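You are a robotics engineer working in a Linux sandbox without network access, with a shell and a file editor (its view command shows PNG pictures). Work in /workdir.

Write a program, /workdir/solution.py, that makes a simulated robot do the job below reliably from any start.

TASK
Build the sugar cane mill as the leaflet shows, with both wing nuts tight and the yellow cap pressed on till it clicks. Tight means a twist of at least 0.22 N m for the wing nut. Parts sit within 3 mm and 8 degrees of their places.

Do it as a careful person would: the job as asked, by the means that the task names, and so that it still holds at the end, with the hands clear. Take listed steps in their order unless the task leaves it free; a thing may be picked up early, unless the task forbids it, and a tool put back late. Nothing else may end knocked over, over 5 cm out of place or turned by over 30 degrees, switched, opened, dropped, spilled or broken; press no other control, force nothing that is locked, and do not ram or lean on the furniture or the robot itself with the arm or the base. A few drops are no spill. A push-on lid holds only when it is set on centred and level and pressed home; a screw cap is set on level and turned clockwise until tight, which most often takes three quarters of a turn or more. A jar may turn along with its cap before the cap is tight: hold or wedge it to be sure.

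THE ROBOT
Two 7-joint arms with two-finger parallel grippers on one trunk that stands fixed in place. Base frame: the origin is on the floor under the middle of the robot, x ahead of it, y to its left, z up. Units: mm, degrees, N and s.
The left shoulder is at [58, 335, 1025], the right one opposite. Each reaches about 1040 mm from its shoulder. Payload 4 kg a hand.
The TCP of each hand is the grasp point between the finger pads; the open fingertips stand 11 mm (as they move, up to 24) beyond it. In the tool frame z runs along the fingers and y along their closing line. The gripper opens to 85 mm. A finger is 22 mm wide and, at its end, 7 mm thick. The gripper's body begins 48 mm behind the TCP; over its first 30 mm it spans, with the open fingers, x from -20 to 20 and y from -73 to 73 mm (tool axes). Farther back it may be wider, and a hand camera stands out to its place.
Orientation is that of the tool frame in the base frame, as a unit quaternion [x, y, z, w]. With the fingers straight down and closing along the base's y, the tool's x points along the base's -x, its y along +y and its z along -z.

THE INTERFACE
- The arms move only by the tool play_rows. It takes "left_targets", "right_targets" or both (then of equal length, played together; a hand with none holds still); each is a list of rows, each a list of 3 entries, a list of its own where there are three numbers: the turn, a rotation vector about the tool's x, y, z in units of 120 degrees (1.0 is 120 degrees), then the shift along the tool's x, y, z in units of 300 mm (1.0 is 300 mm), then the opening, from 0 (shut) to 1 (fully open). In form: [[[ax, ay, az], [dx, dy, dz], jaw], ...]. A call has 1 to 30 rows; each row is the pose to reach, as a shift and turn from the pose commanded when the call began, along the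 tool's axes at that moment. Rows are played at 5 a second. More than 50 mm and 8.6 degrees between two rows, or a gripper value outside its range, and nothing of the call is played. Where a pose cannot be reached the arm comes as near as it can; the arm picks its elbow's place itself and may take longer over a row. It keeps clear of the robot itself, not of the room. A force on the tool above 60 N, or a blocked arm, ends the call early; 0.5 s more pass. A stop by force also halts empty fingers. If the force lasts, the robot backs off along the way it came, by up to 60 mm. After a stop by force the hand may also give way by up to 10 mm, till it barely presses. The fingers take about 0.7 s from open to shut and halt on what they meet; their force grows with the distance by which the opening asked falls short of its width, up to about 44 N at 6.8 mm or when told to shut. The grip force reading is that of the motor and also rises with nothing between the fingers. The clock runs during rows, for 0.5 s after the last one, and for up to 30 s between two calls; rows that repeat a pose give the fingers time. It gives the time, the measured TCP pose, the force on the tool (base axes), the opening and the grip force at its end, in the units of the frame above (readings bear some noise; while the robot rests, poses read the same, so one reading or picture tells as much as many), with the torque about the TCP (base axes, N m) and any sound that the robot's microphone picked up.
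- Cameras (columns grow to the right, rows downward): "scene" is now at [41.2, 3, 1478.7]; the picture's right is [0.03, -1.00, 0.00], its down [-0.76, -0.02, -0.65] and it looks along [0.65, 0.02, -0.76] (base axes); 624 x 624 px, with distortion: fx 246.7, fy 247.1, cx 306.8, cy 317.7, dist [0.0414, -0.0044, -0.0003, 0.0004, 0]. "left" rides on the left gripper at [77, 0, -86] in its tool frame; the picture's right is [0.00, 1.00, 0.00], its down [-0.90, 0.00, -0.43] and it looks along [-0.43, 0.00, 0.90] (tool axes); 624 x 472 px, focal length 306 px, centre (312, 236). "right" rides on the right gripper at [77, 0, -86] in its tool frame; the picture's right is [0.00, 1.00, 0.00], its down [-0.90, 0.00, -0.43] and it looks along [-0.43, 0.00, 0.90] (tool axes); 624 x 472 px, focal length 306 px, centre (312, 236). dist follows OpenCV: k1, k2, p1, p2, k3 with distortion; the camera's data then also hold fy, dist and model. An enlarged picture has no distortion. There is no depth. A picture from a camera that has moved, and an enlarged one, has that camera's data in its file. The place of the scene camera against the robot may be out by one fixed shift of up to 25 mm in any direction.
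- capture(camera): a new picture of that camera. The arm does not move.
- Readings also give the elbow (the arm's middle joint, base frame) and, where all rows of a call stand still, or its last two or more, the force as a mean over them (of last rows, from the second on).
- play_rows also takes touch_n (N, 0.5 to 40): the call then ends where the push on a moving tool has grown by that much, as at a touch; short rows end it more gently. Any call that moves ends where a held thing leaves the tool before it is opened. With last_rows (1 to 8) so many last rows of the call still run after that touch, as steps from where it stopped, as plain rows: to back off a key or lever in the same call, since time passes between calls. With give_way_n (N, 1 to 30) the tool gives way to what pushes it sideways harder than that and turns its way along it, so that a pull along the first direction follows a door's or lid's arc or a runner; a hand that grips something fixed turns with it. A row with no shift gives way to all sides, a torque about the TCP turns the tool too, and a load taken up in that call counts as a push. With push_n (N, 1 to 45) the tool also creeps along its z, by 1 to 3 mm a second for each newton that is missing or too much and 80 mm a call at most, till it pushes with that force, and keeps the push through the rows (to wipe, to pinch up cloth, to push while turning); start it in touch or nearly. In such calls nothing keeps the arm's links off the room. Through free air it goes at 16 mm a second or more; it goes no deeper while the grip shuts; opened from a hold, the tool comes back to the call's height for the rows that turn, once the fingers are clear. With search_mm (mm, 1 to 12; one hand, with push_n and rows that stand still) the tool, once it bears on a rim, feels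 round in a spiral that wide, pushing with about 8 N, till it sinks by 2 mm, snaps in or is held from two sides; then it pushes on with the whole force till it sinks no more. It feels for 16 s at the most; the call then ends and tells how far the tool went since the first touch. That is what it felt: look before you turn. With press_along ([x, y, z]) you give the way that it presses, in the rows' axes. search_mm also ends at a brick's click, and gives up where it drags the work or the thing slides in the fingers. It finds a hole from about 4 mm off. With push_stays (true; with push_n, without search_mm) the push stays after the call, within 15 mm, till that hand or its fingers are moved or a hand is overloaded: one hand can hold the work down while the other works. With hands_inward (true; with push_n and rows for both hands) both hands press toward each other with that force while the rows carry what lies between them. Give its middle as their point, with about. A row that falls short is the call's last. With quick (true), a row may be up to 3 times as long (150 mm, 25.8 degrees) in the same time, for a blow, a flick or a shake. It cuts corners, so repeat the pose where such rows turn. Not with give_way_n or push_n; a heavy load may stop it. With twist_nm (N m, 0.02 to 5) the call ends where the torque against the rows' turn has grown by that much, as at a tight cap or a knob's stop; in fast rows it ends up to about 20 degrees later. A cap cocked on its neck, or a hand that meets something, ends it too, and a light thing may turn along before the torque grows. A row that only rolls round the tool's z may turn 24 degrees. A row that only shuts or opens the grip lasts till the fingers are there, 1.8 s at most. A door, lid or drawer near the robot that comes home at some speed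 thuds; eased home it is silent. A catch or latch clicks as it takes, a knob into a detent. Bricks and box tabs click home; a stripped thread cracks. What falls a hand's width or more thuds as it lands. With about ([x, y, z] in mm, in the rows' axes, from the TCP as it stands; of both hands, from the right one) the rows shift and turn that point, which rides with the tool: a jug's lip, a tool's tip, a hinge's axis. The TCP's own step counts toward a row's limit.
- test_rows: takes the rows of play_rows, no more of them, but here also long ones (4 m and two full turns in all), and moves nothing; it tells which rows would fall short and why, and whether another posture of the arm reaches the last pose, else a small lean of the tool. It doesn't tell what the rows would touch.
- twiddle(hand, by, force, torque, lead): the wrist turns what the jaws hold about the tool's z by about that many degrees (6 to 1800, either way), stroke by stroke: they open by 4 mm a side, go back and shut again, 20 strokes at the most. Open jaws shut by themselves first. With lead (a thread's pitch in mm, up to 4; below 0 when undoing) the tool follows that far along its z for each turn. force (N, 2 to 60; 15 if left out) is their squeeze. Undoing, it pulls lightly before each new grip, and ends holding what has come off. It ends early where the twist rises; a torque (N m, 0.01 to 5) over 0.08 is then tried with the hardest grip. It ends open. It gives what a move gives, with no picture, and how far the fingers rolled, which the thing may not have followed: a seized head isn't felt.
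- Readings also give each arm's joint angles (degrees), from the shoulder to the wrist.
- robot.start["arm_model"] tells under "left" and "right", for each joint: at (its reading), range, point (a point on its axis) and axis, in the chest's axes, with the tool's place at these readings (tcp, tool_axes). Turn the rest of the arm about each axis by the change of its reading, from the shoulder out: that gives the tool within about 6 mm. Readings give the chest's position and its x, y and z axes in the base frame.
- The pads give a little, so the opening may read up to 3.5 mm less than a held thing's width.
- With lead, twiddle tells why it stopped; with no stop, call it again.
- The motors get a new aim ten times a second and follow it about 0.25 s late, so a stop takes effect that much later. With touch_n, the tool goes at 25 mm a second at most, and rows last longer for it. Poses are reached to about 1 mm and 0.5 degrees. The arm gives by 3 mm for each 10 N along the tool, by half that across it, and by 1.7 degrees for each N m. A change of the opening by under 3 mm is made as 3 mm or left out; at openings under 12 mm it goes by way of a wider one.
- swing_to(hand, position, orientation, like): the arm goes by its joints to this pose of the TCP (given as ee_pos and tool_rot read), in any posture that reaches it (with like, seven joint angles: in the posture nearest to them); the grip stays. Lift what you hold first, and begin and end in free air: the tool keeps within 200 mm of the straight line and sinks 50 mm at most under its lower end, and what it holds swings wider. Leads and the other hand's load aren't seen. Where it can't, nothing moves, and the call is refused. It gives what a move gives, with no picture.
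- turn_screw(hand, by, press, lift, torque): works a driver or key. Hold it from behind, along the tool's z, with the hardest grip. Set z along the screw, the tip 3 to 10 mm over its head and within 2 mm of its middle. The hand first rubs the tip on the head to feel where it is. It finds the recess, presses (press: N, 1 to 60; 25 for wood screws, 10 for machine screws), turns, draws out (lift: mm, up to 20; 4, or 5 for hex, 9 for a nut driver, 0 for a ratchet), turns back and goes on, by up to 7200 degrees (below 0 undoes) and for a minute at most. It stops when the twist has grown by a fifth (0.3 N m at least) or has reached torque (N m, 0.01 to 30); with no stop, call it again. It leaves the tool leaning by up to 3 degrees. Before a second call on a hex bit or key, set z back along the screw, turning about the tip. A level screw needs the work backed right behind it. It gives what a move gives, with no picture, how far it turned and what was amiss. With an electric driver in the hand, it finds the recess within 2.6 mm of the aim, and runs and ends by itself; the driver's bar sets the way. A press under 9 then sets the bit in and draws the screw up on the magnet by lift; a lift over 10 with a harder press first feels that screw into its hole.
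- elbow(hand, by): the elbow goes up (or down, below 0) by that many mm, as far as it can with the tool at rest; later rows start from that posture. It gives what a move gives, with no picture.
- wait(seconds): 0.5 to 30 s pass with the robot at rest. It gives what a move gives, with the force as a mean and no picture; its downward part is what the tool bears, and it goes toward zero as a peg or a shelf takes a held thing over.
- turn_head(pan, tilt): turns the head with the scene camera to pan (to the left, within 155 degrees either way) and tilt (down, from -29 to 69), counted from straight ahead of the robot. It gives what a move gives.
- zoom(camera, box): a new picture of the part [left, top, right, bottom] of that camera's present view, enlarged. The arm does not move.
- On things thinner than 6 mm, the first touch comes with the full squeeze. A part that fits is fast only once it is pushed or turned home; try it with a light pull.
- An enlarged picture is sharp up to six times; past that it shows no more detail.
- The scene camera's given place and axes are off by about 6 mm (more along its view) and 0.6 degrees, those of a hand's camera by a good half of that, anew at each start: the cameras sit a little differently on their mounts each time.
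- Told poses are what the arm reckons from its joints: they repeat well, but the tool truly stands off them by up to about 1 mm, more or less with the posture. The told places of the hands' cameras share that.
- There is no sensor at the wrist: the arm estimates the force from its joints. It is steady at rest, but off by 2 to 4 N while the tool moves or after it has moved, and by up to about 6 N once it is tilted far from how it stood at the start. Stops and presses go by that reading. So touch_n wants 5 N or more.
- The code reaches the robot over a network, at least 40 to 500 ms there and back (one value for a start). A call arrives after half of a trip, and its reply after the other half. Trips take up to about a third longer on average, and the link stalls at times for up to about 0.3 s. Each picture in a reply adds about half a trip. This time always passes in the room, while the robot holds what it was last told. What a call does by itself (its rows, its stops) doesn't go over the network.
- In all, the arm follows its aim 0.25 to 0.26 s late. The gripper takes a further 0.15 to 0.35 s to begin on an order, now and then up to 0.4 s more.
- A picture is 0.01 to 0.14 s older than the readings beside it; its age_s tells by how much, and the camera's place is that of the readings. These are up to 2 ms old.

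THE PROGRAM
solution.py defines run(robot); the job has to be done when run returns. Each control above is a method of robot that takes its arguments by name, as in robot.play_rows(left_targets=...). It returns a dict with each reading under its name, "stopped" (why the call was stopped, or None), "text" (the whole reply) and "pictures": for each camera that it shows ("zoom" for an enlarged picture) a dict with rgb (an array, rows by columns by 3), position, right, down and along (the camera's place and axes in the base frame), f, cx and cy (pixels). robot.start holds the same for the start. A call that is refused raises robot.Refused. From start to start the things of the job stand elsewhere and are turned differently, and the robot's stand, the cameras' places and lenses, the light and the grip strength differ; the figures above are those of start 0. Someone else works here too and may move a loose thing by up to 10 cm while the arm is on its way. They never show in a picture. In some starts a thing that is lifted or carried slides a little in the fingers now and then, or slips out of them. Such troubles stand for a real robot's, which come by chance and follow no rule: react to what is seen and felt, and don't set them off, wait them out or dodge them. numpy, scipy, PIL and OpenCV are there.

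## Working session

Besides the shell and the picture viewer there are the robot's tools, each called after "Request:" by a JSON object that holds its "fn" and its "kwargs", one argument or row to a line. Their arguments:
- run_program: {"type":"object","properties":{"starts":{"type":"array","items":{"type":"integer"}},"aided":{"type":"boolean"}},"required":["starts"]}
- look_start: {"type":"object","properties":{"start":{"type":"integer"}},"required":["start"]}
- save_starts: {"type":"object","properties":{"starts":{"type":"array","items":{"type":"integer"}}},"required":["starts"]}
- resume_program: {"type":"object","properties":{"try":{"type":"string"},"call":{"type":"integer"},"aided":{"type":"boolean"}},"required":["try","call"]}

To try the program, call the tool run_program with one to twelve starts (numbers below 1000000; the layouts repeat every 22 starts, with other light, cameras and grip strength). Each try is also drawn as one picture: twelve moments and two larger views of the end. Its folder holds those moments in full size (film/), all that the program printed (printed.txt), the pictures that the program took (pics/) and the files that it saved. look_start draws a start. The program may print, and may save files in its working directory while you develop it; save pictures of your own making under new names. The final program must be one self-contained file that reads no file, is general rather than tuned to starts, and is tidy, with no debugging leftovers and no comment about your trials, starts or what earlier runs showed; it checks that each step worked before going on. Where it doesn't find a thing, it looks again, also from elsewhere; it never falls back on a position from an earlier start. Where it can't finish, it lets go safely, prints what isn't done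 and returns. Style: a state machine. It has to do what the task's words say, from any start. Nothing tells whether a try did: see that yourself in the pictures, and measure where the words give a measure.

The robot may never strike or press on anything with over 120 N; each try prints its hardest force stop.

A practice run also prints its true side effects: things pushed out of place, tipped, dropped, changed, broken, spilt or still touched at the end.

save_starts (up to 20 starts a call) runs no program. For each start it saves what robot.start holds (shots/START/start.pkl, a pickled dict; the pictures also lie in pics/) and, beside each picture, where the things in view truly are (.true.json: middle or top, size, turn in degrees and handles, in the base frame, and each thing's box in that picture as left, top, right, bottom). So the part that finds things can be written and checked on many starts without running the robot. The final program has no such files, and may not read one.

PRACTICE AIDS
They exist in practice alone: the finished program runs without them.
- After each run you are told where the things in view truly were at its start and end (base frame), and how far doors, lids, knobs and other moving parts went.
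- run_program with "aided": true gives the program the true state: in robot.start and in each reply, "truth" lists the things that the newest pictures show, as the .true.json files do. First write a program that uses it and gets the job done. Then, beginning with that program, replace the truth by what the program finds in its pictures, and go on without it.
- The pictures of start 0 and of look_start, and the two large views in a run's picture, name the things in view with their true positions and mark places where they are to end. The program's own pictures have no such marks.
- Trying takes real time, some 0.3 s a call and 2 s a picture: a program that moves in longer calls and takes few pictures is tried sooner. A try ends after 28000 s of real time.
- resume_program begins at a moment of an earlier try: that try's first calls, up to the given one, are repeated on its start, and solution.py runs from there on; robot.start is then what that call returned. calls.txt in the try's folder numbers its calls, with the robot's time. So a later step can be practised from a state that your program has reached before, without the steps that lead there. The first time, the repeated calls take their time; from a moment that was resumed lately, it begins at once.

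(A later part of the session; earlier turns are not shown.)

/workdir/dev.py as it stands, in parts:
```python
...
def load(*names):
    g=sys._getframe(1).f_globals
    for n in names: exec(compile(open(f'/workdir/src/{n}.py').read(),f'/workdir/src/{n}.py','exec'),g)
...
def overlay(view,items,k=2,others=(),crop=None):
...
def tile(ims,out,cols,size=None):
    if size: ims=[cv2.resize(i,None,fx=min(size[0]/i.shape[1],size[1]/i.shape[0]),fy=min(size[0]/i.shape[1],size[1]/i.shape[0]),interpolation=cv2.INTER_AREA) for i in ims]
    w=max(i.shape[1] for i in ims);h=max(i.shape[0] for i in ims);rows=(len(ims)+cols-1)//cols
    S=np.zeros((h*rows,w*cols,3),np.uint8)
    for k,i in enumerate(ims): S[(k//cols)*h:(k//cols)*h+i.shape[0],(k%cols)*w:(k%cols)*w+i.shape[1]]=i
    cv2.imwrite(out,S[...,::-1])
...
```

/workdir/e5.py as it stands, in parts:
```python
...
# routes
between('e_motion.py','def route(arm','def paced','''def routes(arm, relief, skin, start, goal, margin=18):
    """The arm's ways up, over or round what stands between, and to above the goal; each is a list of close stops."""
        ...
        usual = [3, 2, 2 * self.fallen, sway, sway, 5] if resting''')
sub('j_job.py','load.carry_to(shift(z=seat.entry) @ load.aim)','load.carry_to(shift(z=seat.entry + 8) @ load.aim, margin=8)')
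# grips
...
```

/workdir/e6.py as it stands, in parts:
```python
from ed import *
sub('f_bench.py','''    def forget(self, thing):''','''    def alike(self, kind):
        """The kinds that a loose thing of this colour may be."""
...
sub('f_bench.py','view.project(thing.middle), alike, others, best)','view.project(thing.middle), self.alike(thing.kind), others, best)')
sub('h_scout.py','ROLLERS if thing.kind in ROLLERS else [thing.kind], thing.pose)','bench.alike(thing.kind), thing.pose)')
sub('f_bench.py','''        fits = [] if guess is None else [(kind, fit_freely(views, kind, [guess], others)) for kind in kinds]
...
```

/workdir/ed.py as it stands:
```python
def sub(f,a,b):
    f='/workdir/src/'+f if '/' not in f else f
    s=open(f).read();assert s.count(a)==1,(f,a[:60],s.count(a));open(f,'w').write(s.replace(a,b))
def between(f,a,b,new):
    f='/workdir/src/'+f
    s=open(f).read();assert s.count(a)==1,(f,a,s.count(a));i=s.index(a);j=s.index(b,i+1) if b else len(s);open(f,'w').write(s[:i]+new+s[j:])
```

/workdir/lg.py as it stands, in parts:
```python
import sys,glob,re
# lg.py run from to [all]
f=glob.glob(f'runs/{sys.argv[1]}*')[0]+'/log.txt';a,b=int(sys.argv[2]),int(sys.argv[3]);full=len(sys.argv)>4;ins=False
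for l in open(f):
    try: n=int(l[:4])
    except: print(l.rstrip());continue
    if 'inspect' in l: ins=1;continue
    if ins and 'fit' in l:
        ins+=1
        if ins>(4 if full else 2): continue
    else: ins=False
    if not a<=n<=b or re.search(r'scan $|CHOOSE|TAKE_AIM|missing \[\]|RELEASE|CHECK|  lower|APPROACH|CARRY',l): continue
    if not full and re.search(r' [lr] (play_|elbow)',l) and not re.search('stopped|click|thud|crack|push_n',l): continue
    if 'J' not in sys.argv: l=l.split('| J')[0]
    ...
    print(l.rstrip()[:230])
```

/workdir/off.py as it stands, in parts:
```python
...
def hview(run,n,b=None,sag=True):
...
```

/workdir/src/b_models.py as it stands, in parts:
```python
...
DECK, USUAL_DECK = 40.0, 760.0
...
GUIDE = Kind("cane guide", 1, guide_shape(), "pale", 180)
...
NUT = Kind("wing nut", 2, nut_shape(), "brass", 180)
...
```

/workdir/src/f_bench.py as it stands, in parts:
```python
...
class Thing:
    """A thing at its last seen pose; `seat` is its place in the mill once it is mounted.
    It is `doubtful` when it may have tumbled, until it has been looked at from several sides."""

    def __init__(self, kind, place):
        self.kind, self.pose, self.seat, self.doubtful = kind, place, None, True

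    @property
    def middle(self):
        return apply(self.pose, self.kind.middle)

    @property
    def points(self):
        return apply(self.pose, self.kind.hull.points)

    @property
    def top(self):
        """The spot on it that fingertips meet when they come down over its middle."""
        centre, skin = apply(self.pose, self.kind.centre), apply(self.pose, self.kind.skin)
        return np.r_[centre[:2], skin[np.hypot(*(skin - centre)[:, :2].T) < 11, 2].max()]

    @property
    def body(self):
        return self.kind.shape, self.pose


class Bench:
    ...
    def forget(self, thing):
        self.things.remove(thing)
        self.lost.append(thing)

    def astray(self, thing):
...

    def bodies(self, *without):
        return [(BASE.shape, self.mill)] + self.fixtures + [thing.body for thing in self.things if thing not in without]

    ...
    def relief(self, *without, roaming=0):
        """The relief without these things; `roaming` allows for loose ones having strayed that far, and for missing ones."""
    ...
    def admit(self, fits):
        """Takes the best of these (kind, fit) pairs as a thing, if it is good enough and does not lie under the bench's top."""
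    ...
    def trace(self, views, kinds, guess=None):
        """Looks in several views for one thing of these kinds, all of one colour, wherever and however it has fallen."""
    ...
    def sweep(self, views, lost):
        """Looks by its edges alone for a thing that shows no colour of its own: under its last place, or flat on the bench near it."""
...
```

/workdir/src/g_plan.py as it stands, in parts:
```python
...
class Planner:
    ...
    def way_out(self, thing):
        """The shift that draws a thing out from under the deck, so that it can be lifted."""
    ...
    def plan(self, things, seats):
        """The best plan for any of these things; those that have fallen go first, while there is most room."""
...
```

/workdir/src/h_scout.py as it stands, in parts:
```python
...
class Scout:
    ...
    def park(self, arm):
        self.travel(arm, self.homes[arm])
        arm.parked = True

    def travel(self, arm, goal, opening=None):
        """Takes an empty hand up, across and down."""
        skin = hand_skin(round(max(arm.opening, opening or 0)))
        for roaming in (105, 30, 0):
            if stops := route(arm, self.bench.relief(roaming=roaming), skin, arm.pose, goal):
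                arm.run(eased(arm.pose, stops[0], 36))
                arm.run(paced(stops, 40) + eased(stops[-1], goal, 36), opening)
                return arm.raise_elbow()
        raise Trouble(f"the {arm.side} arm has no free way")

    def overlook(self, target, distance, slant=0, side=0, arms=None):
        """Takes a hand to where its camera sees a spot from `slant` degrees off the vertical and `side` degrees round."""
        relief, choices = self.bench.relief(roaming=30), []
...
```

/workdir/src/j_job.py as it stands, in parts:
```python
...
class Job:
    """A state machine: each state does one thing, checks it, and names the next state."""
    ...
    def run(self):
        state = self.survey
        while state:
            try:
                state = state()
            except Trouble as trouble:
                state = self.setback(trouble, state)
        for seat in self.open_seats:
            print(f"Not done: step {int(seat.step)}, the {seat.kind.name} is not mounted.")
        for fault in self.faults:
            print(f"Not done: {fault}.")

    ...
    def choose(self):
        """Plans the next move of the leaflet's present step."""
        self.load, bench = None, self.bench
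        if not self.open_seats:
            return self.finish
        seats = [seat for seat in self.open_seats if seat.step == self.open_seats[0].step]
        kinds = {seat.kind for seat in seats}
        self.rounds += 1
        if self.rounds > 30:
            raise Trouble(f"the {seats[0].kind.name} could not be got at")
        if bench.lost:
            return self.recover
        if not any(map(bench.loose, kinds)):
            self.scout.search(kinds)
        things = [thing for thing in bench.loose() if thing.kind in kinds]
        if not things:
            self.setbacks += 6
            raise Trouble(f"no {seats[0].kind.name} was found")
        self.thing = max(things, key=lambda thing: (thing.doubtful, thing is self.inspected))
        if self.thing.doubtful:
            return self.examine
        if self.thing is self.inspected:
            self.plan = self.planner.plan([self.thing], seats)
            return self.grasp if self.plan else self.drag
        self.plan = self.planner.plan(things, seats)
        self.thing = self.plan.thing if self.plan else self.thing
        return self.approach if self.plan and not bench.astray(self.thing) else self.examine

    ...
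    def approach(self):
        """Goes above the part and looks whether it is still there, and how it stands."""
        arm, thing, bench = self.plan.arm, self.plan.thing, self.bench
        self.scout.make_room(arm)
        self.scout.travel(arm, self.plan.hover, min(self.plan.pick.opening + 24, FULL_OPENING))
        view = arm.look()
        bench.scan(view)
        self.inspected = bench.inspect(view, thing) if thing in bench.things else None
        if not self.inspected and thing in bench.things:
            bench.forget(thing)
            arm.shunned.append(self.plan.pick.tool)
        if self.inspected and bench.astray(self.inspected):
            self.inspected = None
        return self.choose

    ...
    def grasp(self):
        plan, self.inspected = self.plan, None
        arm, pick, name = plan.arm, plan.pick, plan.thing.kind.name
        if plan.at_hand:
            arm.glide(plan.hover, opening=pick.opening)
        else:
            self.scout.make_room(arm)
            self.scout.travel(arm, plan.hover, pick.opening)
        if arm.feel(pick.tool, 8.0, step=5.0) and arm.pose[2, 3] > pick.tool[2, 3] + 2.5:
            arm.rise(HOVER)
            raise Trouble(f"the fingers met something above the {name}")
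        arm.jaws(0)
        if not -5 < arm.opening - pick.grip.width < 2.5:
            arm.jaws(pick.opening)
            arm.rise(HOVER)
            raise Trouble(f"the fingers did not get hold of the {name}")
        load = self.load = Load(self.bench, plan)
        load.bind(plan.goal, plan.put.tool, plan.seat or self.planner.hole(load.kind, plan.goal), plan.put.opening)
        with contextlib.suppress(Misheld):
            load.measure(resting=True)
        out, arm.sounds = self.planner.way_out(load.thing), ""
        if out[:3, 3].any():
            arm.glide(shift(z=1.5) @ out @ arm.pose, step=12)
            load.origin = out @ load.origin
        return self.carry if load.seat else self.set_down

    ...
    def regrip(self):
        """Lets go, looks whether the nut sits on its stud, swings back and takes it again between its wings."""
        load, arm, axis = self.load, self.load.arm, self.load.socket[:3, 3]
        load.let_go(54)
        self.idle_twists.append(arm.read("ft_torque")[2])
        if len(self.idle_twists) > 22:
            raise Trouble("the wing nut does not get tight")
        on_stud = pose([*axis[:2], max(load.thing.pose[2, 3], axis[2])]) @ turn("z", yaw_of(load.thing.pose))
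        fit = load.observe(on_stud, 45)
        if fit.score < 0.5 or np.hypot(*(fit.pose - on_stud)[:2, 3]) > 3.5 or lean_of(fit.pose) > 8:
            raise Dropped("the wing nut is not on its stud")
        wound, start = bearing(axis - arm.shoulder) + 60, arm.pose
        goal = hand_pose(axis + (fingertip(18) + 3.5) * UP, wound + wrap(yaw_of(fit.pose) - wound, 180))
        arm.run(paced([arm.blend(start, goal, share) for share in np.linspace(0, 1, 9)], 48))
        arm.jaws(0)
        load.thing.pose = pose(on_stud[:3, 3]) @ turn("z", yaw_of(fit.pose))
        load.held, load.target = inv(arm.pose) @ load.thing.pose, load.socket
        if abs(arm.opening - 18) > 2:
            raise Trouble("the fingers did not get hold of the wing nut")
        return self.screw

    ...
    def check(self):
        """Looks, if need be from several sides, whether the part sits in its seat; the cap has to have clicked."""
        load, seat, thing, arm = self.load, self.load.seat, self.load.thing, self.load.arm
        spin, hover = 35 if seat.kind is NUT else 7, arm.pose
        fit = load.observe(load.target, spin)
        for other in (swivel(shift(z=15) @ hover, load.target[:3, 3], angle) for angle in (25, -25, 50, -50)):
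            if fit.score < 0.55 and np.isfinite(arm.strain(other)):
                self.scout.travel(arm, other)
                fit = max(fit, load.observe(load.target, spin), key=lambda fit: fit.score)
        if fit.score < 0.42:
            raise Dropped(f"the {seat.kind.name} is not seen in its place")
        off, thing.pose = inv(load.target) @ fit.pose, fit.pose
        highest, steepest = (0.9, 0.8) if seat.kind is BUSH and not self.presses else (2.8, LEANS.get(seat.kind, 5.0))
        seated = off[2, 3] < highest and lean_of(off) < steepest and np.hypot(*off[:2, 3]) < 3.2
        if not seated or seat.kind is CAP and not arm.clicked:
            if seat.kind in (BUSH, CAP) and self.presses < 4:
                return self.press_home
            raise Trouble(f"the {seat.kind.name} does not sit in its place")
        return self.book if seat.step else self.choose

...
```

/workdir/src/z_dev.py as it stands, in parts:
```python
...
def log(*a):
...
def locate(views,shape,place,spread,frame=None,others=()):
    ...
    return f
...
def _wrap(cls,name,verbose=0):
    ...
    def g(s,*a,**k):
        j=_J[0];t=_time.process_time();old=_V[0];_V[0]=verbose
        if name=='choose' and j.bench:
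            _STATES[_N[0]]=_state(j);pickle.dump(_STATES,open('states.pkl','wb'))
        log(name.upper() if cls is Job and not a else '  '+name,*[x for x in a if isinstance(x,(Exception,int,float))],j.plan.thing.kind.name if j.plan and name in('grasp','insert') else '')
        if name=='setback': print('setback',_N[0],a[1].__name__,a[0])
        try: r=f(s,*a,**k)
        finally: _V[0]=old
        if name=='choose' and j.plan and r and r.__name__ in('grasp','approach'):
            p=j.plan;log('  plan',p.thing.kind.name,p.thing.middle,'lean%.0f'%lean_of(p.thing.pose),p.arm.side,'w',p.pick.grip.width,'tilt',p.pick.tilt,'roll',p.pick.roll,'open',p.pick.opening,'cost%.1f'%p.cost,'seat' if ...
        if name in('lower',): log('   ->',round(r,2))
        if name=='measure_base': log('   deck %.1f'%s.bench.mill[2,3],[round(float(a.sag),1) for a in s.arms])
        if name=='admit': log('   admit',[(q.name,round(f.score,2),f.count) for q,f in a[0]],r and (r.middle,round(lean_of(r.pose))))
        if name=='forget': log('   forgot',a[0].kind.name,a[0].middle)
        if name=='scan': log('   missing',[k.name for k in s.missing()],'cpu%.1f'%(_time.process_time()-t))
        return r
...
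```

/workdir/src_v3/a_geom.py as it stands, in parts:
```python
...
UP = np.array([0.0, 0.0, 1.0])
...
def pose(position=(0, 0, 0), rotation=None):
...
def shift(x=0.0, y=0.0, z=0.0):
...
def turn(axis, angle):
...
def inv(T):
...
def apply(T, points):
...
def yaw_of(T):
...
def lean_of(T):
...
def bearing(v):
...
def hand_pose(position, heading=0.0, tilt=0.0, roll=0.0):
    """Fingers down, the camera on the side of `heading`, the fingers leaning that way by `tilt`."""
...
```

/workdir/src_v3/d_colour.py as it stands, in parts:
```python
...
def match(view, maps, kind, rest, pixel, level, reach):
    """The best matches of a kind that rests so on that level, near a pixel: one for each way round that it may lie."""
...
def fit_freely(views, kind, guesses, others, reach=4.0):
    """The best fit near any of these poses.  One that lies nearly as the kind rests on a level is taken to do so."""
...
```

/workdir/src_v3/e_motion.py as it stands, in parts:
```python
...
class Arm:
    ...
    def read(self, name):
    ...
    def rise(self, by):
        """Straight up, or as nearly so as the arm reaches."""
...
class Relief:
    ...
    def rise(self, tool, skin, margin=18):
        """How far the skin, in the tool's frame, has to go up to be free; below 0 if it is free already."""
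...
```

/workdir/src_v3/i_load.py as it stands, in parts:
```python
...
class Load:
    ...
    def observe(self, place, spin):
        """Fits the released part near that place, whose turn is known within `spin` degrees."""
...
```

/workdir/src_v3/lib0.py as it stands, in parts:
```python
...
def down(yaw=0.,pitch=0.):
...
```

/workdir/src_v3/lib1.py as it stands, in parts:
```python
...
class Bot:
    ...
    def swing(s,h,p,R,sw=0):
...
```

```bash
cd /workdir && python lg.py 026_start15 207 236 all J | grep -E "play_|elbow" | sed 's/F \[[^]]*\]//' | cut -c1-210; echo; python lg.py 026_start13 200 330 all J | grep -E "twist_nm" | sed 's/F \[[^]]*\]//' | cut -c1-210 | head -8;  python - <<'E'
import pickle
s=pickle.load(open('/workdir/shots/0/start.pkl','rb'))
print([j['range'] for j in s['arm_model']['left']['joints']] if 'joints' in s['arm_model']['left'] else s['arm_model']['left'])
E
```

```text
 207 425.2 l play_ 4 [639.8 56.9 900. ] w17.9  Tz0.15 | J [12 58 -40 49 -146 -82 169] nom [25 53 0 49 0 78 5] E [410 265 1249]
 208 426.5 l elbow 0 {by: 29.39} [640.1 57. 900.1] w17.9  Tz0.10 | J [16 56 -27 49 -158 -80 174] nom [25 53 0 49 0 78 5] E [395 243 1264]
 209 427.3 l play_ 1 [640. 57. 899.8] w17.9  Tz0.11 | J [16 56 -27 49 -158 -80 174] nom [25 53 0 49 0 78 5] E [395 243 1264]
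 211 428.7 l play_ 1 [640.2 56.8 895. ] w17.9  Tz0.08 | J [14 56 -30 49 -155 -80 173] nom [25 53 0 50 0 78 5] E [399 248 1260]
 212 430.4 l play_ 5 {touch_n: 9.0} [640.9 56.2 890.4] w17.9  Tz0.10 stopped in row 5 (left hand): TOUCH | J [12 58 -37 50 -149 -80 170] nom [25 53 0 50 0 76 5] E [408 261 1251]
 213 432.8 l play_ 16 {twist_nm: 0.5} [640.5 56.2 889.9] w17.9  Tz0.20 yaw-51.2 | J [6 82 -107 50 -85 -109 175] nom [25 53 0 51 0 76 26] E [475 301 1093]
 214 434.6 l play_ 1 [640.5 56.2 889.9] w53.4  Tz0.17 | J [6 82 -107 50 -85 -109 175] nom [25 53 0 51 0 76 26] E [474 301 1093]
 216 438.9 l play_ 14 [640.1 58. 884.4] w53.4  Tz0.14 | J [4 78 -97 50 -95 -103 99] nom [25 53 0 51 0 76 -50] E [470 310 1117]
 217 440.3 l play_ 1 [640.3 55.5 884.6] w17.9  Tz0.21 | J [5 78 -97 50 -95 -103 99] nom [25 53 0 51 0 75 -50] E [470 310 1117]
 218 443.7 l play_ 25 {twist_nm: 0.5} [640.5 56. 884.2] w17.9  Tz0.16 yaw-52.0 | J [5 80 -102 50 -90 -106 176] nom [25 53 0 51 0 75 27] E [473 307 1103]
 219 445.1 l play_ 1 [641.7 58.3 883.3] w54.2  Tz0.04 | J [5 80 -102 50 -90 -106 175] nom [25 53 0 51 0 75 26] E [473 308 1102]
 221 449.5 l play_ 14 [640.3 57.9 884.7] w54.2  Tz0.09 | J [4 78 -96 51 -96 -102 102] nom [25 53 0 52 0 75 -47] E [470 312 1120]
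 222 451.4 l play_ 1 [640.7 56.1 885.1] w39.4  Tz0.09 | J [4 78 -96 51 -96 -102 102] nom [25 53 0 52 0 74 -47] E [470 312 1120]
 223 453.2 l play_ 1 [640.7 56. 885.1] w53.8  Tz0.06 | J [4 78 -96 51 -96 -102 102] nom [25 53 0 52 0 74 -47] E [470 312 1120]
 225 457.7 l play_ 14 [640.4 56.5 884.5] w53.8  Tz0.06 | J [4 76 -92 50 -99 -100 26] nom [25 53 0 51 0 75 -123] E [467 312 1131]
 226 459.0 l play_ 1 [640.6 56.4 884.3] w17.9  Tz0.07 | J [4 76 -92 50 -99 -100 26] nom [25 53 0 51 0 75 -123] E [467 312 1131]
 227 464.8 l play_ 30 {twist_nm: 0.5} [640.7 55.7 883.8] w17.9  Tz0.20 yaw-51.8 | J [5 80 -101 51 -91 -104 175] nom [25 53 0 52 0 75 27] E [472 309 1106]
 228 465.6 l play_ 7 {twist_nm: 0.5} [640.7 55.7 883.8] w17.9  Tz0.19 yaw-52.0 | J [5 80 -103 51 -90 -105 175] nom [25 53 0 52 0 74 27] E [473 309 1101]
 229 467.4 l play_ 1 [640.8 55.6 884. ] w53.4  Tz0.15 | J [5 80 -103 51 -90 -105 176] nom [25 53 0 52 0 74 27] E [473 308 1102]
 231 469.8 l play_ 1 [640.7 55.6 883.8] w27.7  Tz0.15 | J [5 80 -103 51 -90 -105 176] nom [25 53 0 52 0 74 27] E [473 308 1101]
 232 470.6 l play_ 1 [640. 57.5 883.9] w27.7  Tz0.13 | J [4 80 -103 51 -90 -105 175] nom [25 53 0 53 0 74 27] E [474 311 1101]
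 233 470.6 REFUSED play_rows was refused: row 1 steps farther than a row can; nothing moved
 234 472.3 l play_ 1 [640. 57.7 884.8] w85.0  Tz0.12 | J [4 80 -103 51 -90 -105 175] nom [25 53 0 53 0 74 27] E [473 311 1102]
 235 475.5 l play_ 13 [550.5 56.2 929.2] w85.0  Tz0.05 | J [-3 71 -100 91 -89 -99 92] nom [36 30 0 93 18 43 -47] E [455 363 1166]
 236 479.1 l elbow 0 {by: 225.12} [550.7 55.4 929.3] w85.0  Tz0.17 | J [24 31 -18 92 -149 -46 122] nom [36 30 0 93 18 43 -48] E [260 246 1385]

 215 489.6 l play_ 17 {twist_nm: 0.5} [639.5 154.4 890.1] w18.0  Tz-0.05 yaw-117.0 | J [5 50 -26 62 21 72 88] nom [17 48 0 63 0 70 100] E [381 307 1296]
 220 507.3 l play_ 28 {twist_nm: 0.5} [640.1 155.6 884.1] w18.0  Tz-0.01 yaw-116.4 | J [6 51 -26 62 21 71 87] nom [17 48 0 63 1 69 99] E [383 305 1293]
 225 525.1 l play_ 30 {twist_nm: 0.5} [640.2 156.1 883.5] w18.0  Tz-0.06 yaw-115.9 | J [6 51 -26 62 21 72 87] nom [17 48 0 63 0 69 99] E [384 305 1292]
 230 544.4 l play_ 30 {twist_nm: 0.5} [640. 155.4 884.3] w18.0  Tz0.04 yaw-115.1 | J [6 51 -25 62 20 71 86] nom [17 48 0 63 0 69 98] E [383 305 1294]
 235 562.5 l play_ 30 {twist_nm: 0.5} [639.9 155.8 884.2] w18.0  Tz-0.04 yaw-114.7 | J [6 51 -25 62 20 71 86] nom [17 48 0 63 0 69 98] E [383 304 1294]
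 240 580.8 l play_ 30 {twist_nm: 0.5} [640.2 155.9 884.7] w18.0  Tz-0.02 yaw-114.1 | J [6 51 -25 62 20 71 85] nom [17 48 0 63 0 69 97] E [383 304 1294]
 245 599.4 l play_ 30 {twist_nm: 0.5} [639.9 155.8 884.3] w18.0  Tz-0.15 yaw-112.8 | J [6 50 -24 62 20 71 84] nom [17 48 0 63 1 69 96] E [382 302 1294]
 246 600.5 l play_ 1 {twist_nm: 0.5} [640. 155.8 884.3] w18.0  Tz-0.10 yaw-118.9 | J [5 51 -26 62 21 71 89] nom [17 48 0 63 0 69 102] E [383 305 1293]
{'at': [-16.2, 23.11, -60.72, 83.72, 20.12, 84.8, 135.73], 'range': [[-175.0, 175.0], [-126.0, 126.0], [-175.0, 175.0], [2.0, 145.0], [-175.0, 175.0], [-117.0, 117.0], [-175.0, 175.0]], 'point': [[60.0, 330.0, -128.4], [58.5, 335.2, 0.0], [136.0, 364.3, 193.5], [211.3, 382.9, 389.2], [355.7, 233.5, 372.6], [431.1, 159.7, 363.0], [431.1, 159.5, 195.6]], 'axis': [[0.0, 0.0, -1.0], [-0.279, 0.9603, 0.0], [0.3769, 0.1095, 0.9197], [0.6339, 0.6935, -0.3424], [0.7125, -0.6958, -0.0902], [0.6987, 0.7154, 0.0003], [0.0005, -0.0001, -1.0]], 'slides': [False, False, False, False, False, False, False], 'tcp': [431.1, 159.5, 53.5], 'tool_axes': [[-1.0, 0.0009, -0.0005], [0.0009, 1.0, -0.0001], [0.0005, -0.0001, -1.0]]}
```

```bash
cd /workdir && cat > /tmp/flip.py <<'E'
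import glob,re,numpy as np
for d in sorted(glob.glob('runs/02[0-9]*')):
    try: L=open(d+'/log.txt').read().split('\n')
    except: continue
    prev={};n=0;mx=0
    for l in L:
        m=re.match(r' *(\d+) +[\d.]+ +([lr]) (\w+) (\d+).*?\[([-\d. ]+)\] w.*\| J \[([-\d ]+)\] nom \[([-\d ]+)\]',l)
        if not m: continue
        J=np.array(m.group(6).split(),int);N=np.array(m.group(7).split(),int);s=m.group(2)
        if s in prev and (J[5]<0)!=(prev[s][1][5]<0): print(d[5:],m.group(1),s,m.group(3),m.group(4),'from',prev[s][3],prev[s][1],prev[s][2],'to',m.group(5),J,N)
        prev[s]=(m.group(1),J,N,m.group(5))
E
python /tmp/flip.py | cut -c1-260 | sed 's/  */ /g'
```

```text
025_start2 52 r play_ 9 from 496.5 -157.7 800.5 [ 60 42 32 114 12 22 -84] [ 38 39 0 113 53 32 -121] to 577.8 -14.2 819.8 [ 77 54 48 110 23 -4 -79] [ 47 45 0 109 104 32 -144]
026_start15 187 l play_ 27 from 890.5 163.5 745.4 [ -7 80 -25 39 -21 37 72] [ 0 78 0 40 -52 43 83] to 708.4 187.7 762.4 [ 52 63 42 98 -18 -1 -41] [ 26 56 0 96 101 31 -139]
```

```bash
cd /workdir && python lg.py 026_start15 178 196 all J | sed 's/F \[[^]]*\]//' | cut -c1-210; python lg.py 025_start2 50 62 all J | grep -E "play_|elbow" | sed 's/F \[[^]]*\]//' | cut -c1-210
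```

```text
 178 366.0 r play_ 3 [639.2 -55.6 946.2] w51.5  Tz-0.16 | J [19 53 -20 44 16 85 58] nom [25 51 0 45 0 84 65] E [378 -229 1282]
 179 370.8 r play_ 21 [444.8 -436.9 1005. ] w51.5  Tz-0.04 | J [-13 15 4 97 -1 68 1] nom [-16 15 0 97 0 68 0] E [165 -360 1431]
 180 371.6 l play_ 1 [346. 609.2 1003.4] w74.1  Tz0.06 | J [-22 16 29 98 -8 69 9] nom [-44 15 0 97 0 68 0] E [166 380 1429]
 181 377.2 l play_ 25 [891.2 163.8 801.2] w58.1  Tz0.08 | J [-7 75 -24 40 -21 40 69] nom [0 73 0 41 -50 45 80] E [462 386 1135]
 182 377.2 fit wing nut 0.85 612 [-0. -0. -0. -0. 0. -0.]
 182 377.2 fit wing nut 0.85 612 [-0. 0. -0. -0. 0. -0.6]
 182 377.2 fit wing nut 0.81 565 [-0.1 0.8 -0. -0. -0. -1. ]
 182 377.2 plan wing nut [896.8 155.1 732.9] lean0 left w 18 tilt 45 roll 0 open 34 cost5.1 STOP [80. 250. -40.] cpu0.5
 182 377.2 GRASP wing nut
 183 381.0 l play_ 1 [891.2 163.9 800.8] w33.9  Tz0.08 | J [-7 75 -24 41 -21 39 69] nom [0 73 0 42 -50 45 80] E [462 386 1137]
 184 384.2 l play_ 12 {touch_n: 8.0} [890.5 163.4 745.7] w33.9  Tz0.09 | J [-7 80 -25 39 -21 37 72] nom [0 78 0 40 -52 43 83] E [470 386 1099]
 185 385.4 l play_ 1 [890.5 163.5 745.4] w17.9  Tz0.08 | J [-7 80 -25 39 -21 37 72] nom [0 78 0 40 -52 43 83] E [470 386 1099]
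 186 385.4 fit wing nut 0.89 559 [-1.3 -1.4 0. 0. -0. 9.8]
 186 385.4 SET_DOWN
 187 392.0 l play_ 27 [708.4 187.7 762.4] w17.9  Tz0.07 | J [52 63 42 98 -18 -1 -41] nom [26 56 0 96 101 31 -139] E [301 39 1211]
 188 396.1 l elbow 0 {by: 50.71} [709.1 188.4 762.4] w17.9  Tz0.21 | J [33 56 11 97 -80 -23 37] nom [26 56 0 97 101 31 -140] E [357 143 1258]
 189 396.1 fit wing nut 0.88 575 [-0. 0. -0. 0. -0. -0.1]
 190 397.4 l play_ 1 [708. 187.3 764.7] w17.9  Tz0.03 | J [33 56 12 97 -81 -23 38] nom [26 55 0 97 101 31 -139] E [355 143 1260]
 191 398.2 l play_ 1 [708. 187. 765.2] w17.9  Tz0.02 | J [33 56 12 97 -81 -23 37] nom [26 55 0 97 101 31 -139] E [354 143 1260]
 192 400.3 l play_ 8 {touch_n: 7.0} [709. 186.6 745.8] w17.9  Tz0.08 stopped in row 7 (left hand): TOUCH | J [33 58 11 96 -77 -24 33] nom [26 58 0 96 104 32 -143] E [363 138 1245]
 192 400.3 -> 0.41
 193 401.6 l play_ 1 [709. 186.6 745.8] w27.7  Tz0.08 | J [33 58 11 96 -77 -24 33] nom [26 58 0 96 104 32 -143] E [363 138 1245]
 194 403.3 l play_ 5 [708.7 186.8 801.5] w27.7  Tz0.20 | J [34 52 12 97 -89 -23 47] nom [26 51 0 97 95 31 -132] E [339 152 1285]
 194 403.3 plan wing nut [719.6 191.8 732.9] lean0 left w 18 tilt 0 roll 0 open 34 cost-0.6 seat [-0. 116. 96.] cpu0.4
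 195 404.5 l play_ 1 [708.5 186.7 800.9] w27.7  Tz0.18 | J [34 52 12 97 -89 -23 47] nom [26 51 0 97 95 31 -132] E [339 152 1285]
 196 408.5 l play_ 15 [719.3 192.1 801.3] w57.7  Tz0.04 | J [-5 75 -64 45 -119 -83 175] nom [12 63 0 46 0 71 18] E [462 372 1141]
 51 192.5 r play_ 30 [496.5 -157.7 800.5] w30.0  Tz0.03 | J [60 42 32 114 12 22 -84] nom [38 39 0 113 53 32 -121] E [208 -90 1337]
 52 195.4 r play_ 9 [577.8 -14.2 819.8] w30.0  Tz-0.07 | J [77 54 48 110 23 -4 -79] nom [47 45 0 109 104 32 -144] E [144 4 1267]
 53 200.8 r elbow 0 {by: 53.56} [578.5 -14.8 820.1] w30.0  Tz-0.20 | J [59 46 19 110 -74 -20 29] nom [46 45 0 109 105 32 -144] E [222 -72 1315]
 56 205.5 r play_ 5 [628.1 -14.9 804.9] w30.0  Tz0.00 | J [55 50 20 102 -76 -16 34] nom [42 49 0 102 104 29 -138] E [252 -67 1291]
 57 206.8 r play_ 1 [627.7 -14.7 805.1] w30.0  Tz0.00 | J [55 50 20 102 -76 -16 34] nom [42 49 0 102 104 29 -139] E [252 -67 1291]
 59 209.2 r play_ 1 [627.8 -15.9 801.6] w30.0  Tz0.04 | J [55 51 20 102 -77 -16 34] nom [42 50 0 102 103 29 -138] E [254 -67 1290]
 60 211.6 r play_ 5 {touch_n: 9.0} [629. -14.8 789.7] w30.0  Tz0.04 stopped in row 5 (right hand): TOUCH | J [54 52 18 102 -73 -17 30] nom [42 51 0 101 106 29 -141] E [261 -65 1282]
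 61 212.9 r play_ 1 [628.9 -14.9 789.6] w30.0  Tz0.04 | J [54 52 18 102 -72 -17 29] nom [42 51 0 101 106 29 -142] E [263 -66 1282]
 62 218.4 r play_ 28 {touch_n: 40.0} [631.1 -14.1 785.2] w30.0  Tz0.07 stopped in row 22 (right hand): TOUCH | J [54 53 18 102 -72 -18 28] nom [42 52 0 101 107 30 -143] E [264 -61 1276]
```

```bash
cd /workdir && cat build.py; cat drop.py; sed -n 1,94p src/a_geom.py
```

```text
import sys,glob,pickle,zlib,base64,json
parts=sorted(glob.glob('src/[a-j]_*.py'))
s=''.join(open(p).read() for p in parts)
if 'final' not in sys.argv:
    d=open('src/z_dev.py').read()
    if len(sys.argv)>2:
        st=pickle.load(open(glob.glob(f'runs/{sys.argv[1]}*')[0]+'/states.pkl','rb'));n=int(sys.argv[2]);x=dict(st[n],n=n)
        x['pics']={c:dict(json.load(open(f'shots/0/pics/000_{c}.json')),rgb=(624 if c=='scene' else 472,624,3)) for c in('left','right','scene')}
        d=d.replace('RESUME=None','RESUME='+repr(base64.b64encode(zlib.compress(pickle.dumps(x))).decode()))
    s+=d
    import os
    if os.environ.get('EXP'): s+=open(os.environ['EXP']).read()
compile(s,'solution.py','exec');open('solution.py','w').write(s);print(len(s.splitlines()),'lines')

# ---- drop test
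_R=[None];_D=dict(left=None,done=set());_P=float('PROB');_ONLY=KINDS
_c0=Arm.call
def _cd(s,name,**k):
    j=_J[0];key=s.side+'_targets'
    if _D['left'] is not None and name=='play_rows' and j.load and j.load.gripped and 'touch_n' not in k and 'twist_nm' not in k and len(k[key])>1:
        if len(k[key])>_D['left']:
            n=_D['left'];_D['left']=None;rows=[list(r) for r in k[key][:n+2]];rows+=[list(rows[-1])]*(n+2-len(rows))
            for r in rows[max(n-1,0):]: r[2]=min(1,(j.load.grip.width+12)/85)
            k[key]=rows[:30];r=dict(_c0(s,name,**k));s.asked=rows[-1][2]*85;r['stopped']='the held thing left the tool (TEST)';_D['done'].add(len(j.open_seats));return r
        _D['left']-=len(k[key])
    r=_c0(s,name,**k)
    if r.get('truth') and name in('capture','zoom'): _D['truth']=r['truth']
    return r
Arm.call=_cd
_g0=Job.grasp
def _gd(j):
    if _R[0] is None: _R[0]=np.random.default_rng(int(abs(j.bench.mill[:2,3]).sum()*1000)+SEED)
    _D['left']=None;r=_g0(j)
    if len(j.open_seats) not in _D['done'] and j.plan.seat and _R[0].random()<_P and (not _ONLY or j.load.kind.name in _ONLY):
        _D['left']=int(_R[0].uniform(3,12+np.linalg.norm((j.plan.goal-j.load.origin)[:2,3])/30))
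    return r
_gd.__name__='grasp';Job.grasp=_gd
_a0=Bench.admit
def _ad(b,f):
    r=_a0(b,f)
    T=_D.get('truth') or [];T=T.get('things',[]) if isinstance(T,dict) else T
    if f and T:
        q,g=max(f,key=lambda e:e[1].evidence);m=apply(g.pose,q.middle);t=min((t for t in T if 'centre' in t),key=lambda t:np.linalg.norm(m-t['centre']))
        log('    truth',t['name'],np.array(t['centre'])-m,t.get('size'))
    return r
Bench.admit=_ad
"""Builds the table-top sugar cane mill of the leaflet with two arms.

Every part has a small CAD model.  Parts are found by colour, measured by fitting the
models' edges to pictures, and put in place under force control.  Units: mm, degrees, N.
"""
import contextlib
import functools
import itertools
import math

import cv2
import numpy as np
from scipy.ndimage import gaussian_filter1d
from scipy.optimize import least_squares
from scipy.spatial import ConvexHull
from scipy.spatial.transform import Rotation

# ------------------------------------------------------------------ poses

UP = np.array([0.0, 0.0, 1.0])


def unit(v):
    return v / np.linalg.norm(v, axis=-1, keepdims=True)


def wrap(angle, period=360.0):
    return (angle + period / 2) % period - period / 2


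def pose(position=(0, 0, 0), rotation=None):
    T = np.eye(4)
    T[:3, 3] = position
    if rotation is not None:
        T[:3, :3] = rotation
    return T


def shift(x=0.0, y=0.0, z=0.0):
    return pose((x, y, z))


def turn(axis, angle):
    i, j = {"x": (1, 2), "y": (2, 0), "z": (0, 1)}[axis]
    T = np.eye(4)
    T[i, i] = T[j, j] = np.cos(np.radians(angle))
    T[j, i] = np.sin(np.radians(angle))
    T[i, j] = -T[j, i]
    return T


def inv(T):
    return pose(-T[:3, :3].T @ T[:3, 3], T[:3, :3].T)


def apply(T, points):
    return np.asarray(points, float) @ T[:3, :3].T + T[:3, 3]


def from_twist(twist):
    """The pose of [shift in mm, rotation vector in degrees]."""
    return pose(twist[:3], Rotation.from_rotvec(twist[3:], degrees=True).as_matrix())


def to_twist(T):
    return np.r_[T[:3, 3], Rotation.from_matrix(T[:3, :3]).as_rotvec(degrees=True)]


def yaw_of(T):
    return np.degrees(np.arctan2(T[1, 0] - T[0, 1], T[0, 0] + T[1, 1]))


def lean_of(T):
    return np.degrees(np.arccos(np.clip(T[2, 2], -1, 1)))


def bearing(v):
    return np.degrees(np.arctan2(v[1], v[0]))


def apart(A, B):
    """The distance and the angle between two poses."""
    twist = to_twist(inv(A) @ B)
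    return np.linalg.norm(twist[:3]), np.linalg.norm(twist[3:])


def swivel(T, point, angle):
    """The pose turned about the vertical through a point."""
    return pose(point) @ turn("z", angle) @ pose(-np.asarray(point)) @ T


def between(A, B, share):
    return A @ from_twist(share * to_twist(inv(A) @ B))
```

```bash
cd /workdir && cat > /tmp/exp.py <<'E'

def _exp(j):
    sc=j.scout;arm=sc.arms[0]
    sc.park(arm)
    print('home',arm.read('joint angles'))
    try:
        t=sc.readings['time'];arm.swing(sc.homes[arm]);print('swung',arm.read('joint angles'),sc.readings['time']-t,sc.readings['text'][:200])
    except Trouble as e: print(e)
    return None
Job.choose=_exp
E
EXP=/tmp/exp.py python build.py 026_start15 198
```

```text
2574 lines
```

Request:
{"fn": "resume_program", "kwargs": {
  "try": "026_start15",
  "call": 198
}}

```text
start 15: the program ran to its end; ended at 430 s after 4 calls; force stops 0; side effects: none; picture: runs/027_start15/film.png
truly, at the start (base frame, mm): brass bush middle [663.0, 180.0, 729.0], turned 126.0 degrees; short roller middle [470.0, 364.0, 782.0], turned -171.0 degrees; red gear wheel middle [495.0, -391.0, 731.0], turned 138.0 degrees; brass bush middle [721.0, -501.0, 729.0], turned -40.0 degrees; long drive roller middle [694.0, 436.0, 796.0], turned 157.0 degrees; red gear wheel middle [628.0, -359.0, 731.0], turned -175.0 degrees; brass bush middle [731.0, -428.0, 729.0], turned -175.0 degrees; short roller middle [740.0, 138.0, 782.0], turned -171.0 degrees; red gear wheel middle [565.0, -547.0, 731.0], turned -45.0 degrees; cane guide middle [558.0, 162.0, 759.0], turned 0.0 degrees; top beam middle [495.0, -91.0, 728.0], turned -93.0 degrees; mill crank middle [776.0, -312.0, 755.0],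 turned -104.0 degrees; wing nut middle [897.0, 154.0, 730.0], turned 100.0 degrees; wing nut middle [830.0, 257.0, 730.0], turned -162.0 degrees; yellow shaft cap middle [483.0, -472.0, 728.0], turned -99.0 degrees; wooden roller holder middle [558.0, 272.0, 731.0], turned -90.0 degrees
truly, at the end (base frame, mm): short roller middle [640.0, -114.0, 815.0], turned -165.0 degrees; red gear wheel middle [495.0, -391.0, 731.0], turned 138.0 degrees; long drive roller middle [640.0, -60.0, 829.0], turned -179.0 degrees; red gear wheel middle [628.0, -359.0, 731.0], turned -175.0 degrees; short roller middle [640.0, -5.0, 815.0], turned -164.0 degrees; red gear wheel middle [565.0, -547.0, 731.0], turned -45.0 degrees; cane guide middle [598.0, -33.0, 795.0], turned 90.0 degrees; top beam middle [639.0, -59.0, 848.0], turned -90.0 degrees; mill crank middle [776.0, -312.0, 755.0], turned -104.0 degrees; wing nut middle [720.0, 191.0, 730.0], turned -180.0 degrees; wing nut middle [830.0, 257.0, 730.0], turned -162.0 degrees; yellow shaft cap middle [483.0, -472.0, 728.0], turned -99.0 degrees; pan support middle [590.0, 820.0, 742.0], turned -94.0 degrees
home [ -67.    17.2  -28.4   96.7 -171.5  -68.5  171.1]
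swung [-44.7  14.7   0.9  97.3  -0.3  67.9   0.6] 12.400000000000034 time: 430.1
left_ee_pos: [341.8, 613.1, 1004.6]
left_tool_rot: [0.924, 0.383, 0.002, 0.0]
left_wrist_force: [0.3, -0.4, -0.4]
left_ft_torque: [0.06, 0.06, 0.0]
left_grip_width: 57.7
left_gripper_force
Not done: step 6, the wing nut is not mounted.
Not done: step 6, the wing nut is not mounted.
Not done: step 7, the gear is not mounted.
Not done: step 7, the gear is not mounted.
Not done: step 7, the gear is not mounted.
Not done: step 8, the crank is not mounted.
Not done: step 9, the cap is not mounted.
end: calls 202 time 430.1 real 12 cpu 1
```

```bash
cd /workdir && cat > /tmp/e.py <<'E'
from ed import *
sub('f_bench.py','''        self.things.remove(thing)
        self.lost.append(thing)
''','''        if thing in self.things:
            self.things.remove(thing)
            self.lost.append(thing)
''')
sub('j_job.py','''        if not self.inspected and thing in bench.things:
            bench.forget(thing)
            arm.shunned''','''        if not self.inspected and thing in bench.things:
            bench.forget(thing)
            arm.shunned''')
sub('j_job.py','''            except Trouble as trouble:
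                state = self.setback''','''            except Exception as trouble:
                state = self.setback''')
sub('z_dev.py',"if name=='setback': print('setback',_N[0],a[1].__name__,a[0])","if name=='setback': print('setback',_N[0],a[1].__name__,a[0],'' if isinstance(a[0],Trouble) else 'BUG '+traceback.format_exc(limit=-3))")
sub('e_motion.py','''    @property
    def clicked(self):''','''    @property
    def flipped(self):
        """Whether the wrist is bent the other way than planned, which leaves it little room to roll."""
        return self.read("joint angles")[5] < 0

    @property
    def clicked(self):''')
sub('h_scout.py','''    def travel(self, arm, goal, opening=None):
        """Takes an empty hand up, across and down."""
        skin''','''    def travel(self, arm, goal, opening=None):
        """Takes an empty hand to a pose; a flipped wrist is first swung back, high over the bench."""
        if arm.flipped:
            pan = np.clip(bearing(self.bench.mill[:3, 3] - arm.shoulder), -35, 35)
            aloft = hand_pose(arm.shoulder + apply(turn("z", pan), [430, 0, 30]), pan)
            self.cross(arm, aloft)
            arm.swing(aloft)
        self.cross(arm, goal, opening)

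    def cross(self, arm, goal, opening=None):
        """Takes an empty hand up, across and down."""
        skin''')
sub('j_job.py','fit = load.observe(on_stud, 45)','fit = load.observe(on_stud, 90)')
sub('j_job.py','spin, hover = 35 if seat.kind is NUT else 7','spin, hover = 90 if seat.kind is NUT else 7')
E
python /tmp/e.py; cat > g3.py <<'E'
from off import *
import time
run='026_start2';b=state(run,182)
lost=Thing(GUIDE,b.d['lost'][0][1]);print(lost.middle,[round(lean_of(r)) for r in GUIDE.rests])
views=[hview(run,n,b) for n in (185,188,191)]
true=pose([566,245,720])@turn('z',28)
for vs in ([views[0]],[views[1]],[views[2]],views):
    f=locate(vs,GUIDE.shape,true,[5,5,2,0,0,8],None,b.bodies());print(f.score,f.count,f.evidence,f.pose[:3,3],yaw_of(f.pose))
tile([overlay(v,[(GUIDE.shape,f.pose)],3,crop=60) for v in views],'/tmp/a.png',3)
E
python g3.py
```

```text
[547.25 212.51 809.14] [0, 90, 90, 180]
0.7327911557615486 445 125.84206431388914 [564.87 244.05 723.25] 28.158454026131672
0.7562296894617535 520 159.2394385201118 [565.51 244.45 721.05] 28.482790964314
0.7764112480189195 482 157.33022154511917 [565.39 245.06 721.19] 28.168167053284083
0.7421425734299669 1448 423.0224463265921 [565.41 244.68 720.42] 28.162588857287734
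```

View /tmp/a.png

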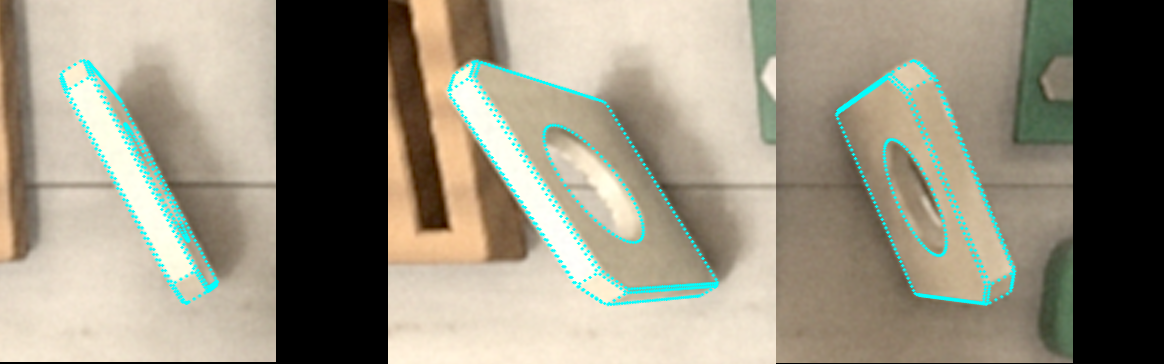

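```bash
cd /workdir && grep -n "flipped" src/*.py && cat > g4.py <<'E'
from off import *
import time
run='026_start2';b=state(run,182)
lost=Thing(GUIDE,b.d['lost'][0][1])
views=[hview(run,n,b) for n in (185,188,191)]
others=b.bodies();kind=GUIDE;relief=b.relief()
for r,rest in enumerate(kind.rests):
    t=time.time();out=[]
    for angle in range(0,360,45):
        for x in (-80,0,80):
            for y in (-80,0,80):
                place=pose([*lost.middle[:2]+(x,y),b.level])@turn('z',angle)@pose(-apply(rest,kind.middle)*[1,1,0])@rest
                f=locate(views,kind.shape,place,[40,40,0,0,0,25],pose(apply(place,kind.middle)),others)
                out.append((round(f.evidence),round(f.score,2),apply(f.pose,kind.middle).round().tolist(),round(relief.rise(f.pose,kind.skin,0))))
    print(r,round(time.time()-t),sorted(out,reverse=True)[:4])
E
python g4.py
```

```text
src/e_motion.py:59:    def flipped(self):
src/h_scout.py:24:        """Takes an empty hand to a pose; a flipped wrist is first swung back, high over the bench."""
src/h_scout.py:25:        if arm.flipped:
0 67 [(424, 0.74, [565.0, 245.0, 756.0], 0), (423, 0.74, [565.0, 245.0, 756.0], 0), (423, 0.74, [565.0, 245.0, 756.0], 0), (423, 0.74, [565.0, 245.0, 756.0], 0)]
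1 63 [(101, 0.52, [570.0, 140.0, 753.0], 0), (99, 0.52, [570.0, 142.0, 753.0], 0), (79, 0.5, [570.0, 176.0, 753.0], 0), (74, 0.5, [570.0, 179.0, 753.0], 0)]
2 57 [(125, 0.69, [602.0, 170.0, 725.0], 119), (123, 0.68, [602.0, 171.0, 725.0], 119), (72, 0.89, [602.0, 326.0, 725.0], 22), (68, 0.75, [602.0, 322.0, 725.0], 22)]
3 66 [(299, 0.66, [565.0, 244.0, 756.0], 0), (299, 0.66, [565.0, 244.0, 756.0], 0), (299, 0.66, [565.0, 244.0, 756.0], 0), (299, 0.66, [565.0, 244.0, 756.0], 0)]
```

```bash
cd /workdir && cat > /tmp/e.py <<'E'
from ed import *
between('f_bench.py','    def admit(self, fits):','    def trace(','''    def admit(self, fits):
        """Takes the best of these (kind, fit) pairs as a thing, if it is good enough, and neither floats nor lies under the bench's top."""
        relief = self.relief()
        for kind, fit in sorted(fits, key=lambda entry: -entry[1].evidence):
            thing = Thing(kind, fit.pose)
            height = thing.points[:, 2].min() - self.level
            if fit.score > 0.6 and fit.evidence > 80 and height > -5 and relief.rise(fit.pose, kind.skin, 4) > -7:
                gap = min(height, height - DECK, key=abs)
                thing.pose = shift(z=-gap * (abs(gap) < 3 or height < 0)) @ fit.pose
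                self.things.append(thing)
                return thing
        return None

''')
between('f_bench.py','    def sweep(self, views, lost):',None,'''    def sweep(self, views, lost):
        """Looks by its edges alone for a thing that shows no colour of its own: under its last place, or on the bench near it."""
        kind, others = lost.kind, self.bodies()
        under = [shift(z=-drop) @ lost.pose for drop in np.arange(0, max(lost.middle[2] - self.level, 1), 10)]
        places = [pose([*lost.middle[:2] + (x, y), self.level]) @ turn("z", angle) @ rest
                  for rest in (kind.rests if kind is GUIDE else ()) for angle in range(0, 180 if abs(rest[2, 2]) > 0.99 else 360, 60)
                  for x in (-85, 0, 85) for y in (-85, 0, 85)]
        fits = [locate(views, kind.shape, place, [45, 45, 0, 0, 0, 32], pose(apply(place, kind.middle)), others) for place in places]
        beside = [fit.pose for fit in sorted(fits, key=lambda fit: -fit.evidence)[:4]]
        fits = [fit_freely(views, kind, guesses, others, 8.0) for guesses in (under, beside) if guesses]
        return self.admit([(kind, fit) for fit in fits if fit.evidence > 55 * len(views)])
''')
E
python /tmp/e.py; grep -l "admit \[('cane guide'" runs/*/log.txt; cat > g4.py <<'E'
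from off import *
import time
run='026_start2';b=state(run,182)
lost=Thing(GUIDE,b.d['lost'][0][1])
views=[hview(run,n,b) for n in (185,188,191)]
for d in ((0,0),(30,-45)):
    t=time.time();l=Thing(GUIDE,shift(*d)@lost.pose);r=b.sweep(views,l);print(r and (r.middle,lean_of(r.pose),yaw_of(r.pose)),time.time()-t)
    if r: b.things.remove(r)
E
python g4.py
```

```text
runs/025_start12/log.txt
runs/026_start2/log.txt
(array([565.41, 244.68, 755.55]), np.float64(1.3526318390362917e-05), np.float64(28.16338886329416)) 159.9120352268219
(array([565.41, 244.68, 755.55]), np.float64(1.3633671807462767e-05), np.float64(28.163400010011227)) 136.00658798217773
```

```bash
cd /workdir && cat > /tmp/e.py <<'E'
from ed import *
sub('j_job.py','''            self.plan = self.planner.plan([self.thing], seats)
''','''            self.plan = self.planner.plan([self.thing], [seat for seat in seats if bench.on_stud(self.thing, seat)] or seats)
''')
sub('j_job.py','''        out, arm.sounds = self.planner.way_out(load.thing), ""
''','''        if plan.seat and self.bench.on_stud(load.thing, plan.seat):
            load.socket = load.target = pose([*load.thing.pose[:2, 3], plan.goal[2, 3]])
            self.idle_twists = []
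            return self.screw
        out, arm.sounds = self.planner.way_out(load.thing), ""
''')
sub('f_bench.py','''    def bodies(self, *without):''','''    def on_stud(self, thing, seat):
        """Whether a thing is a nut that already sits on the stud of this seat."""
        off = inv(self.mill @ seat.pose) @ thing.pose
        return thing.kind is NUT and lean_of(off) < 8 and math.dist(off[:3, 3], 4 * UP) < 7.5

    def bodies(self, *without):''')
E
python /tmp/e.py; python - <<'E'
import pickle
print(sorted(pickle.load(open('/workdir/runs/026_start15/states.pkl','rb')))[-40:])
print(sorted(pickle.load(open('/workdir/runs/026_start2/states.pkl','rb')))[-40:])
E
python build.py 026_start15 231
```

```text
[87, 102, 105, 120, 124, 139, 142, 157, 162, 177, 182, 194, 198, 231, 240, 250, 258, 265, 275, 283, 290, 300, 308, 315, 325, 333, 340, 350, 358, 365, 375, 383, 390, 400, 408, 415, 425, 433, 440, 450]
[23, 40, 43, 60, 65, 90, 100, 118, 122, 137, 140, 155, 158, 173, 176, 182, 191, 201, 207, 217, 223, 233, 239, 249, 255, 265, 271, 281, 289, 300, 306, 316, 323, 334, 342, 354, 361, 371, 377, 387]
2591 lines
```

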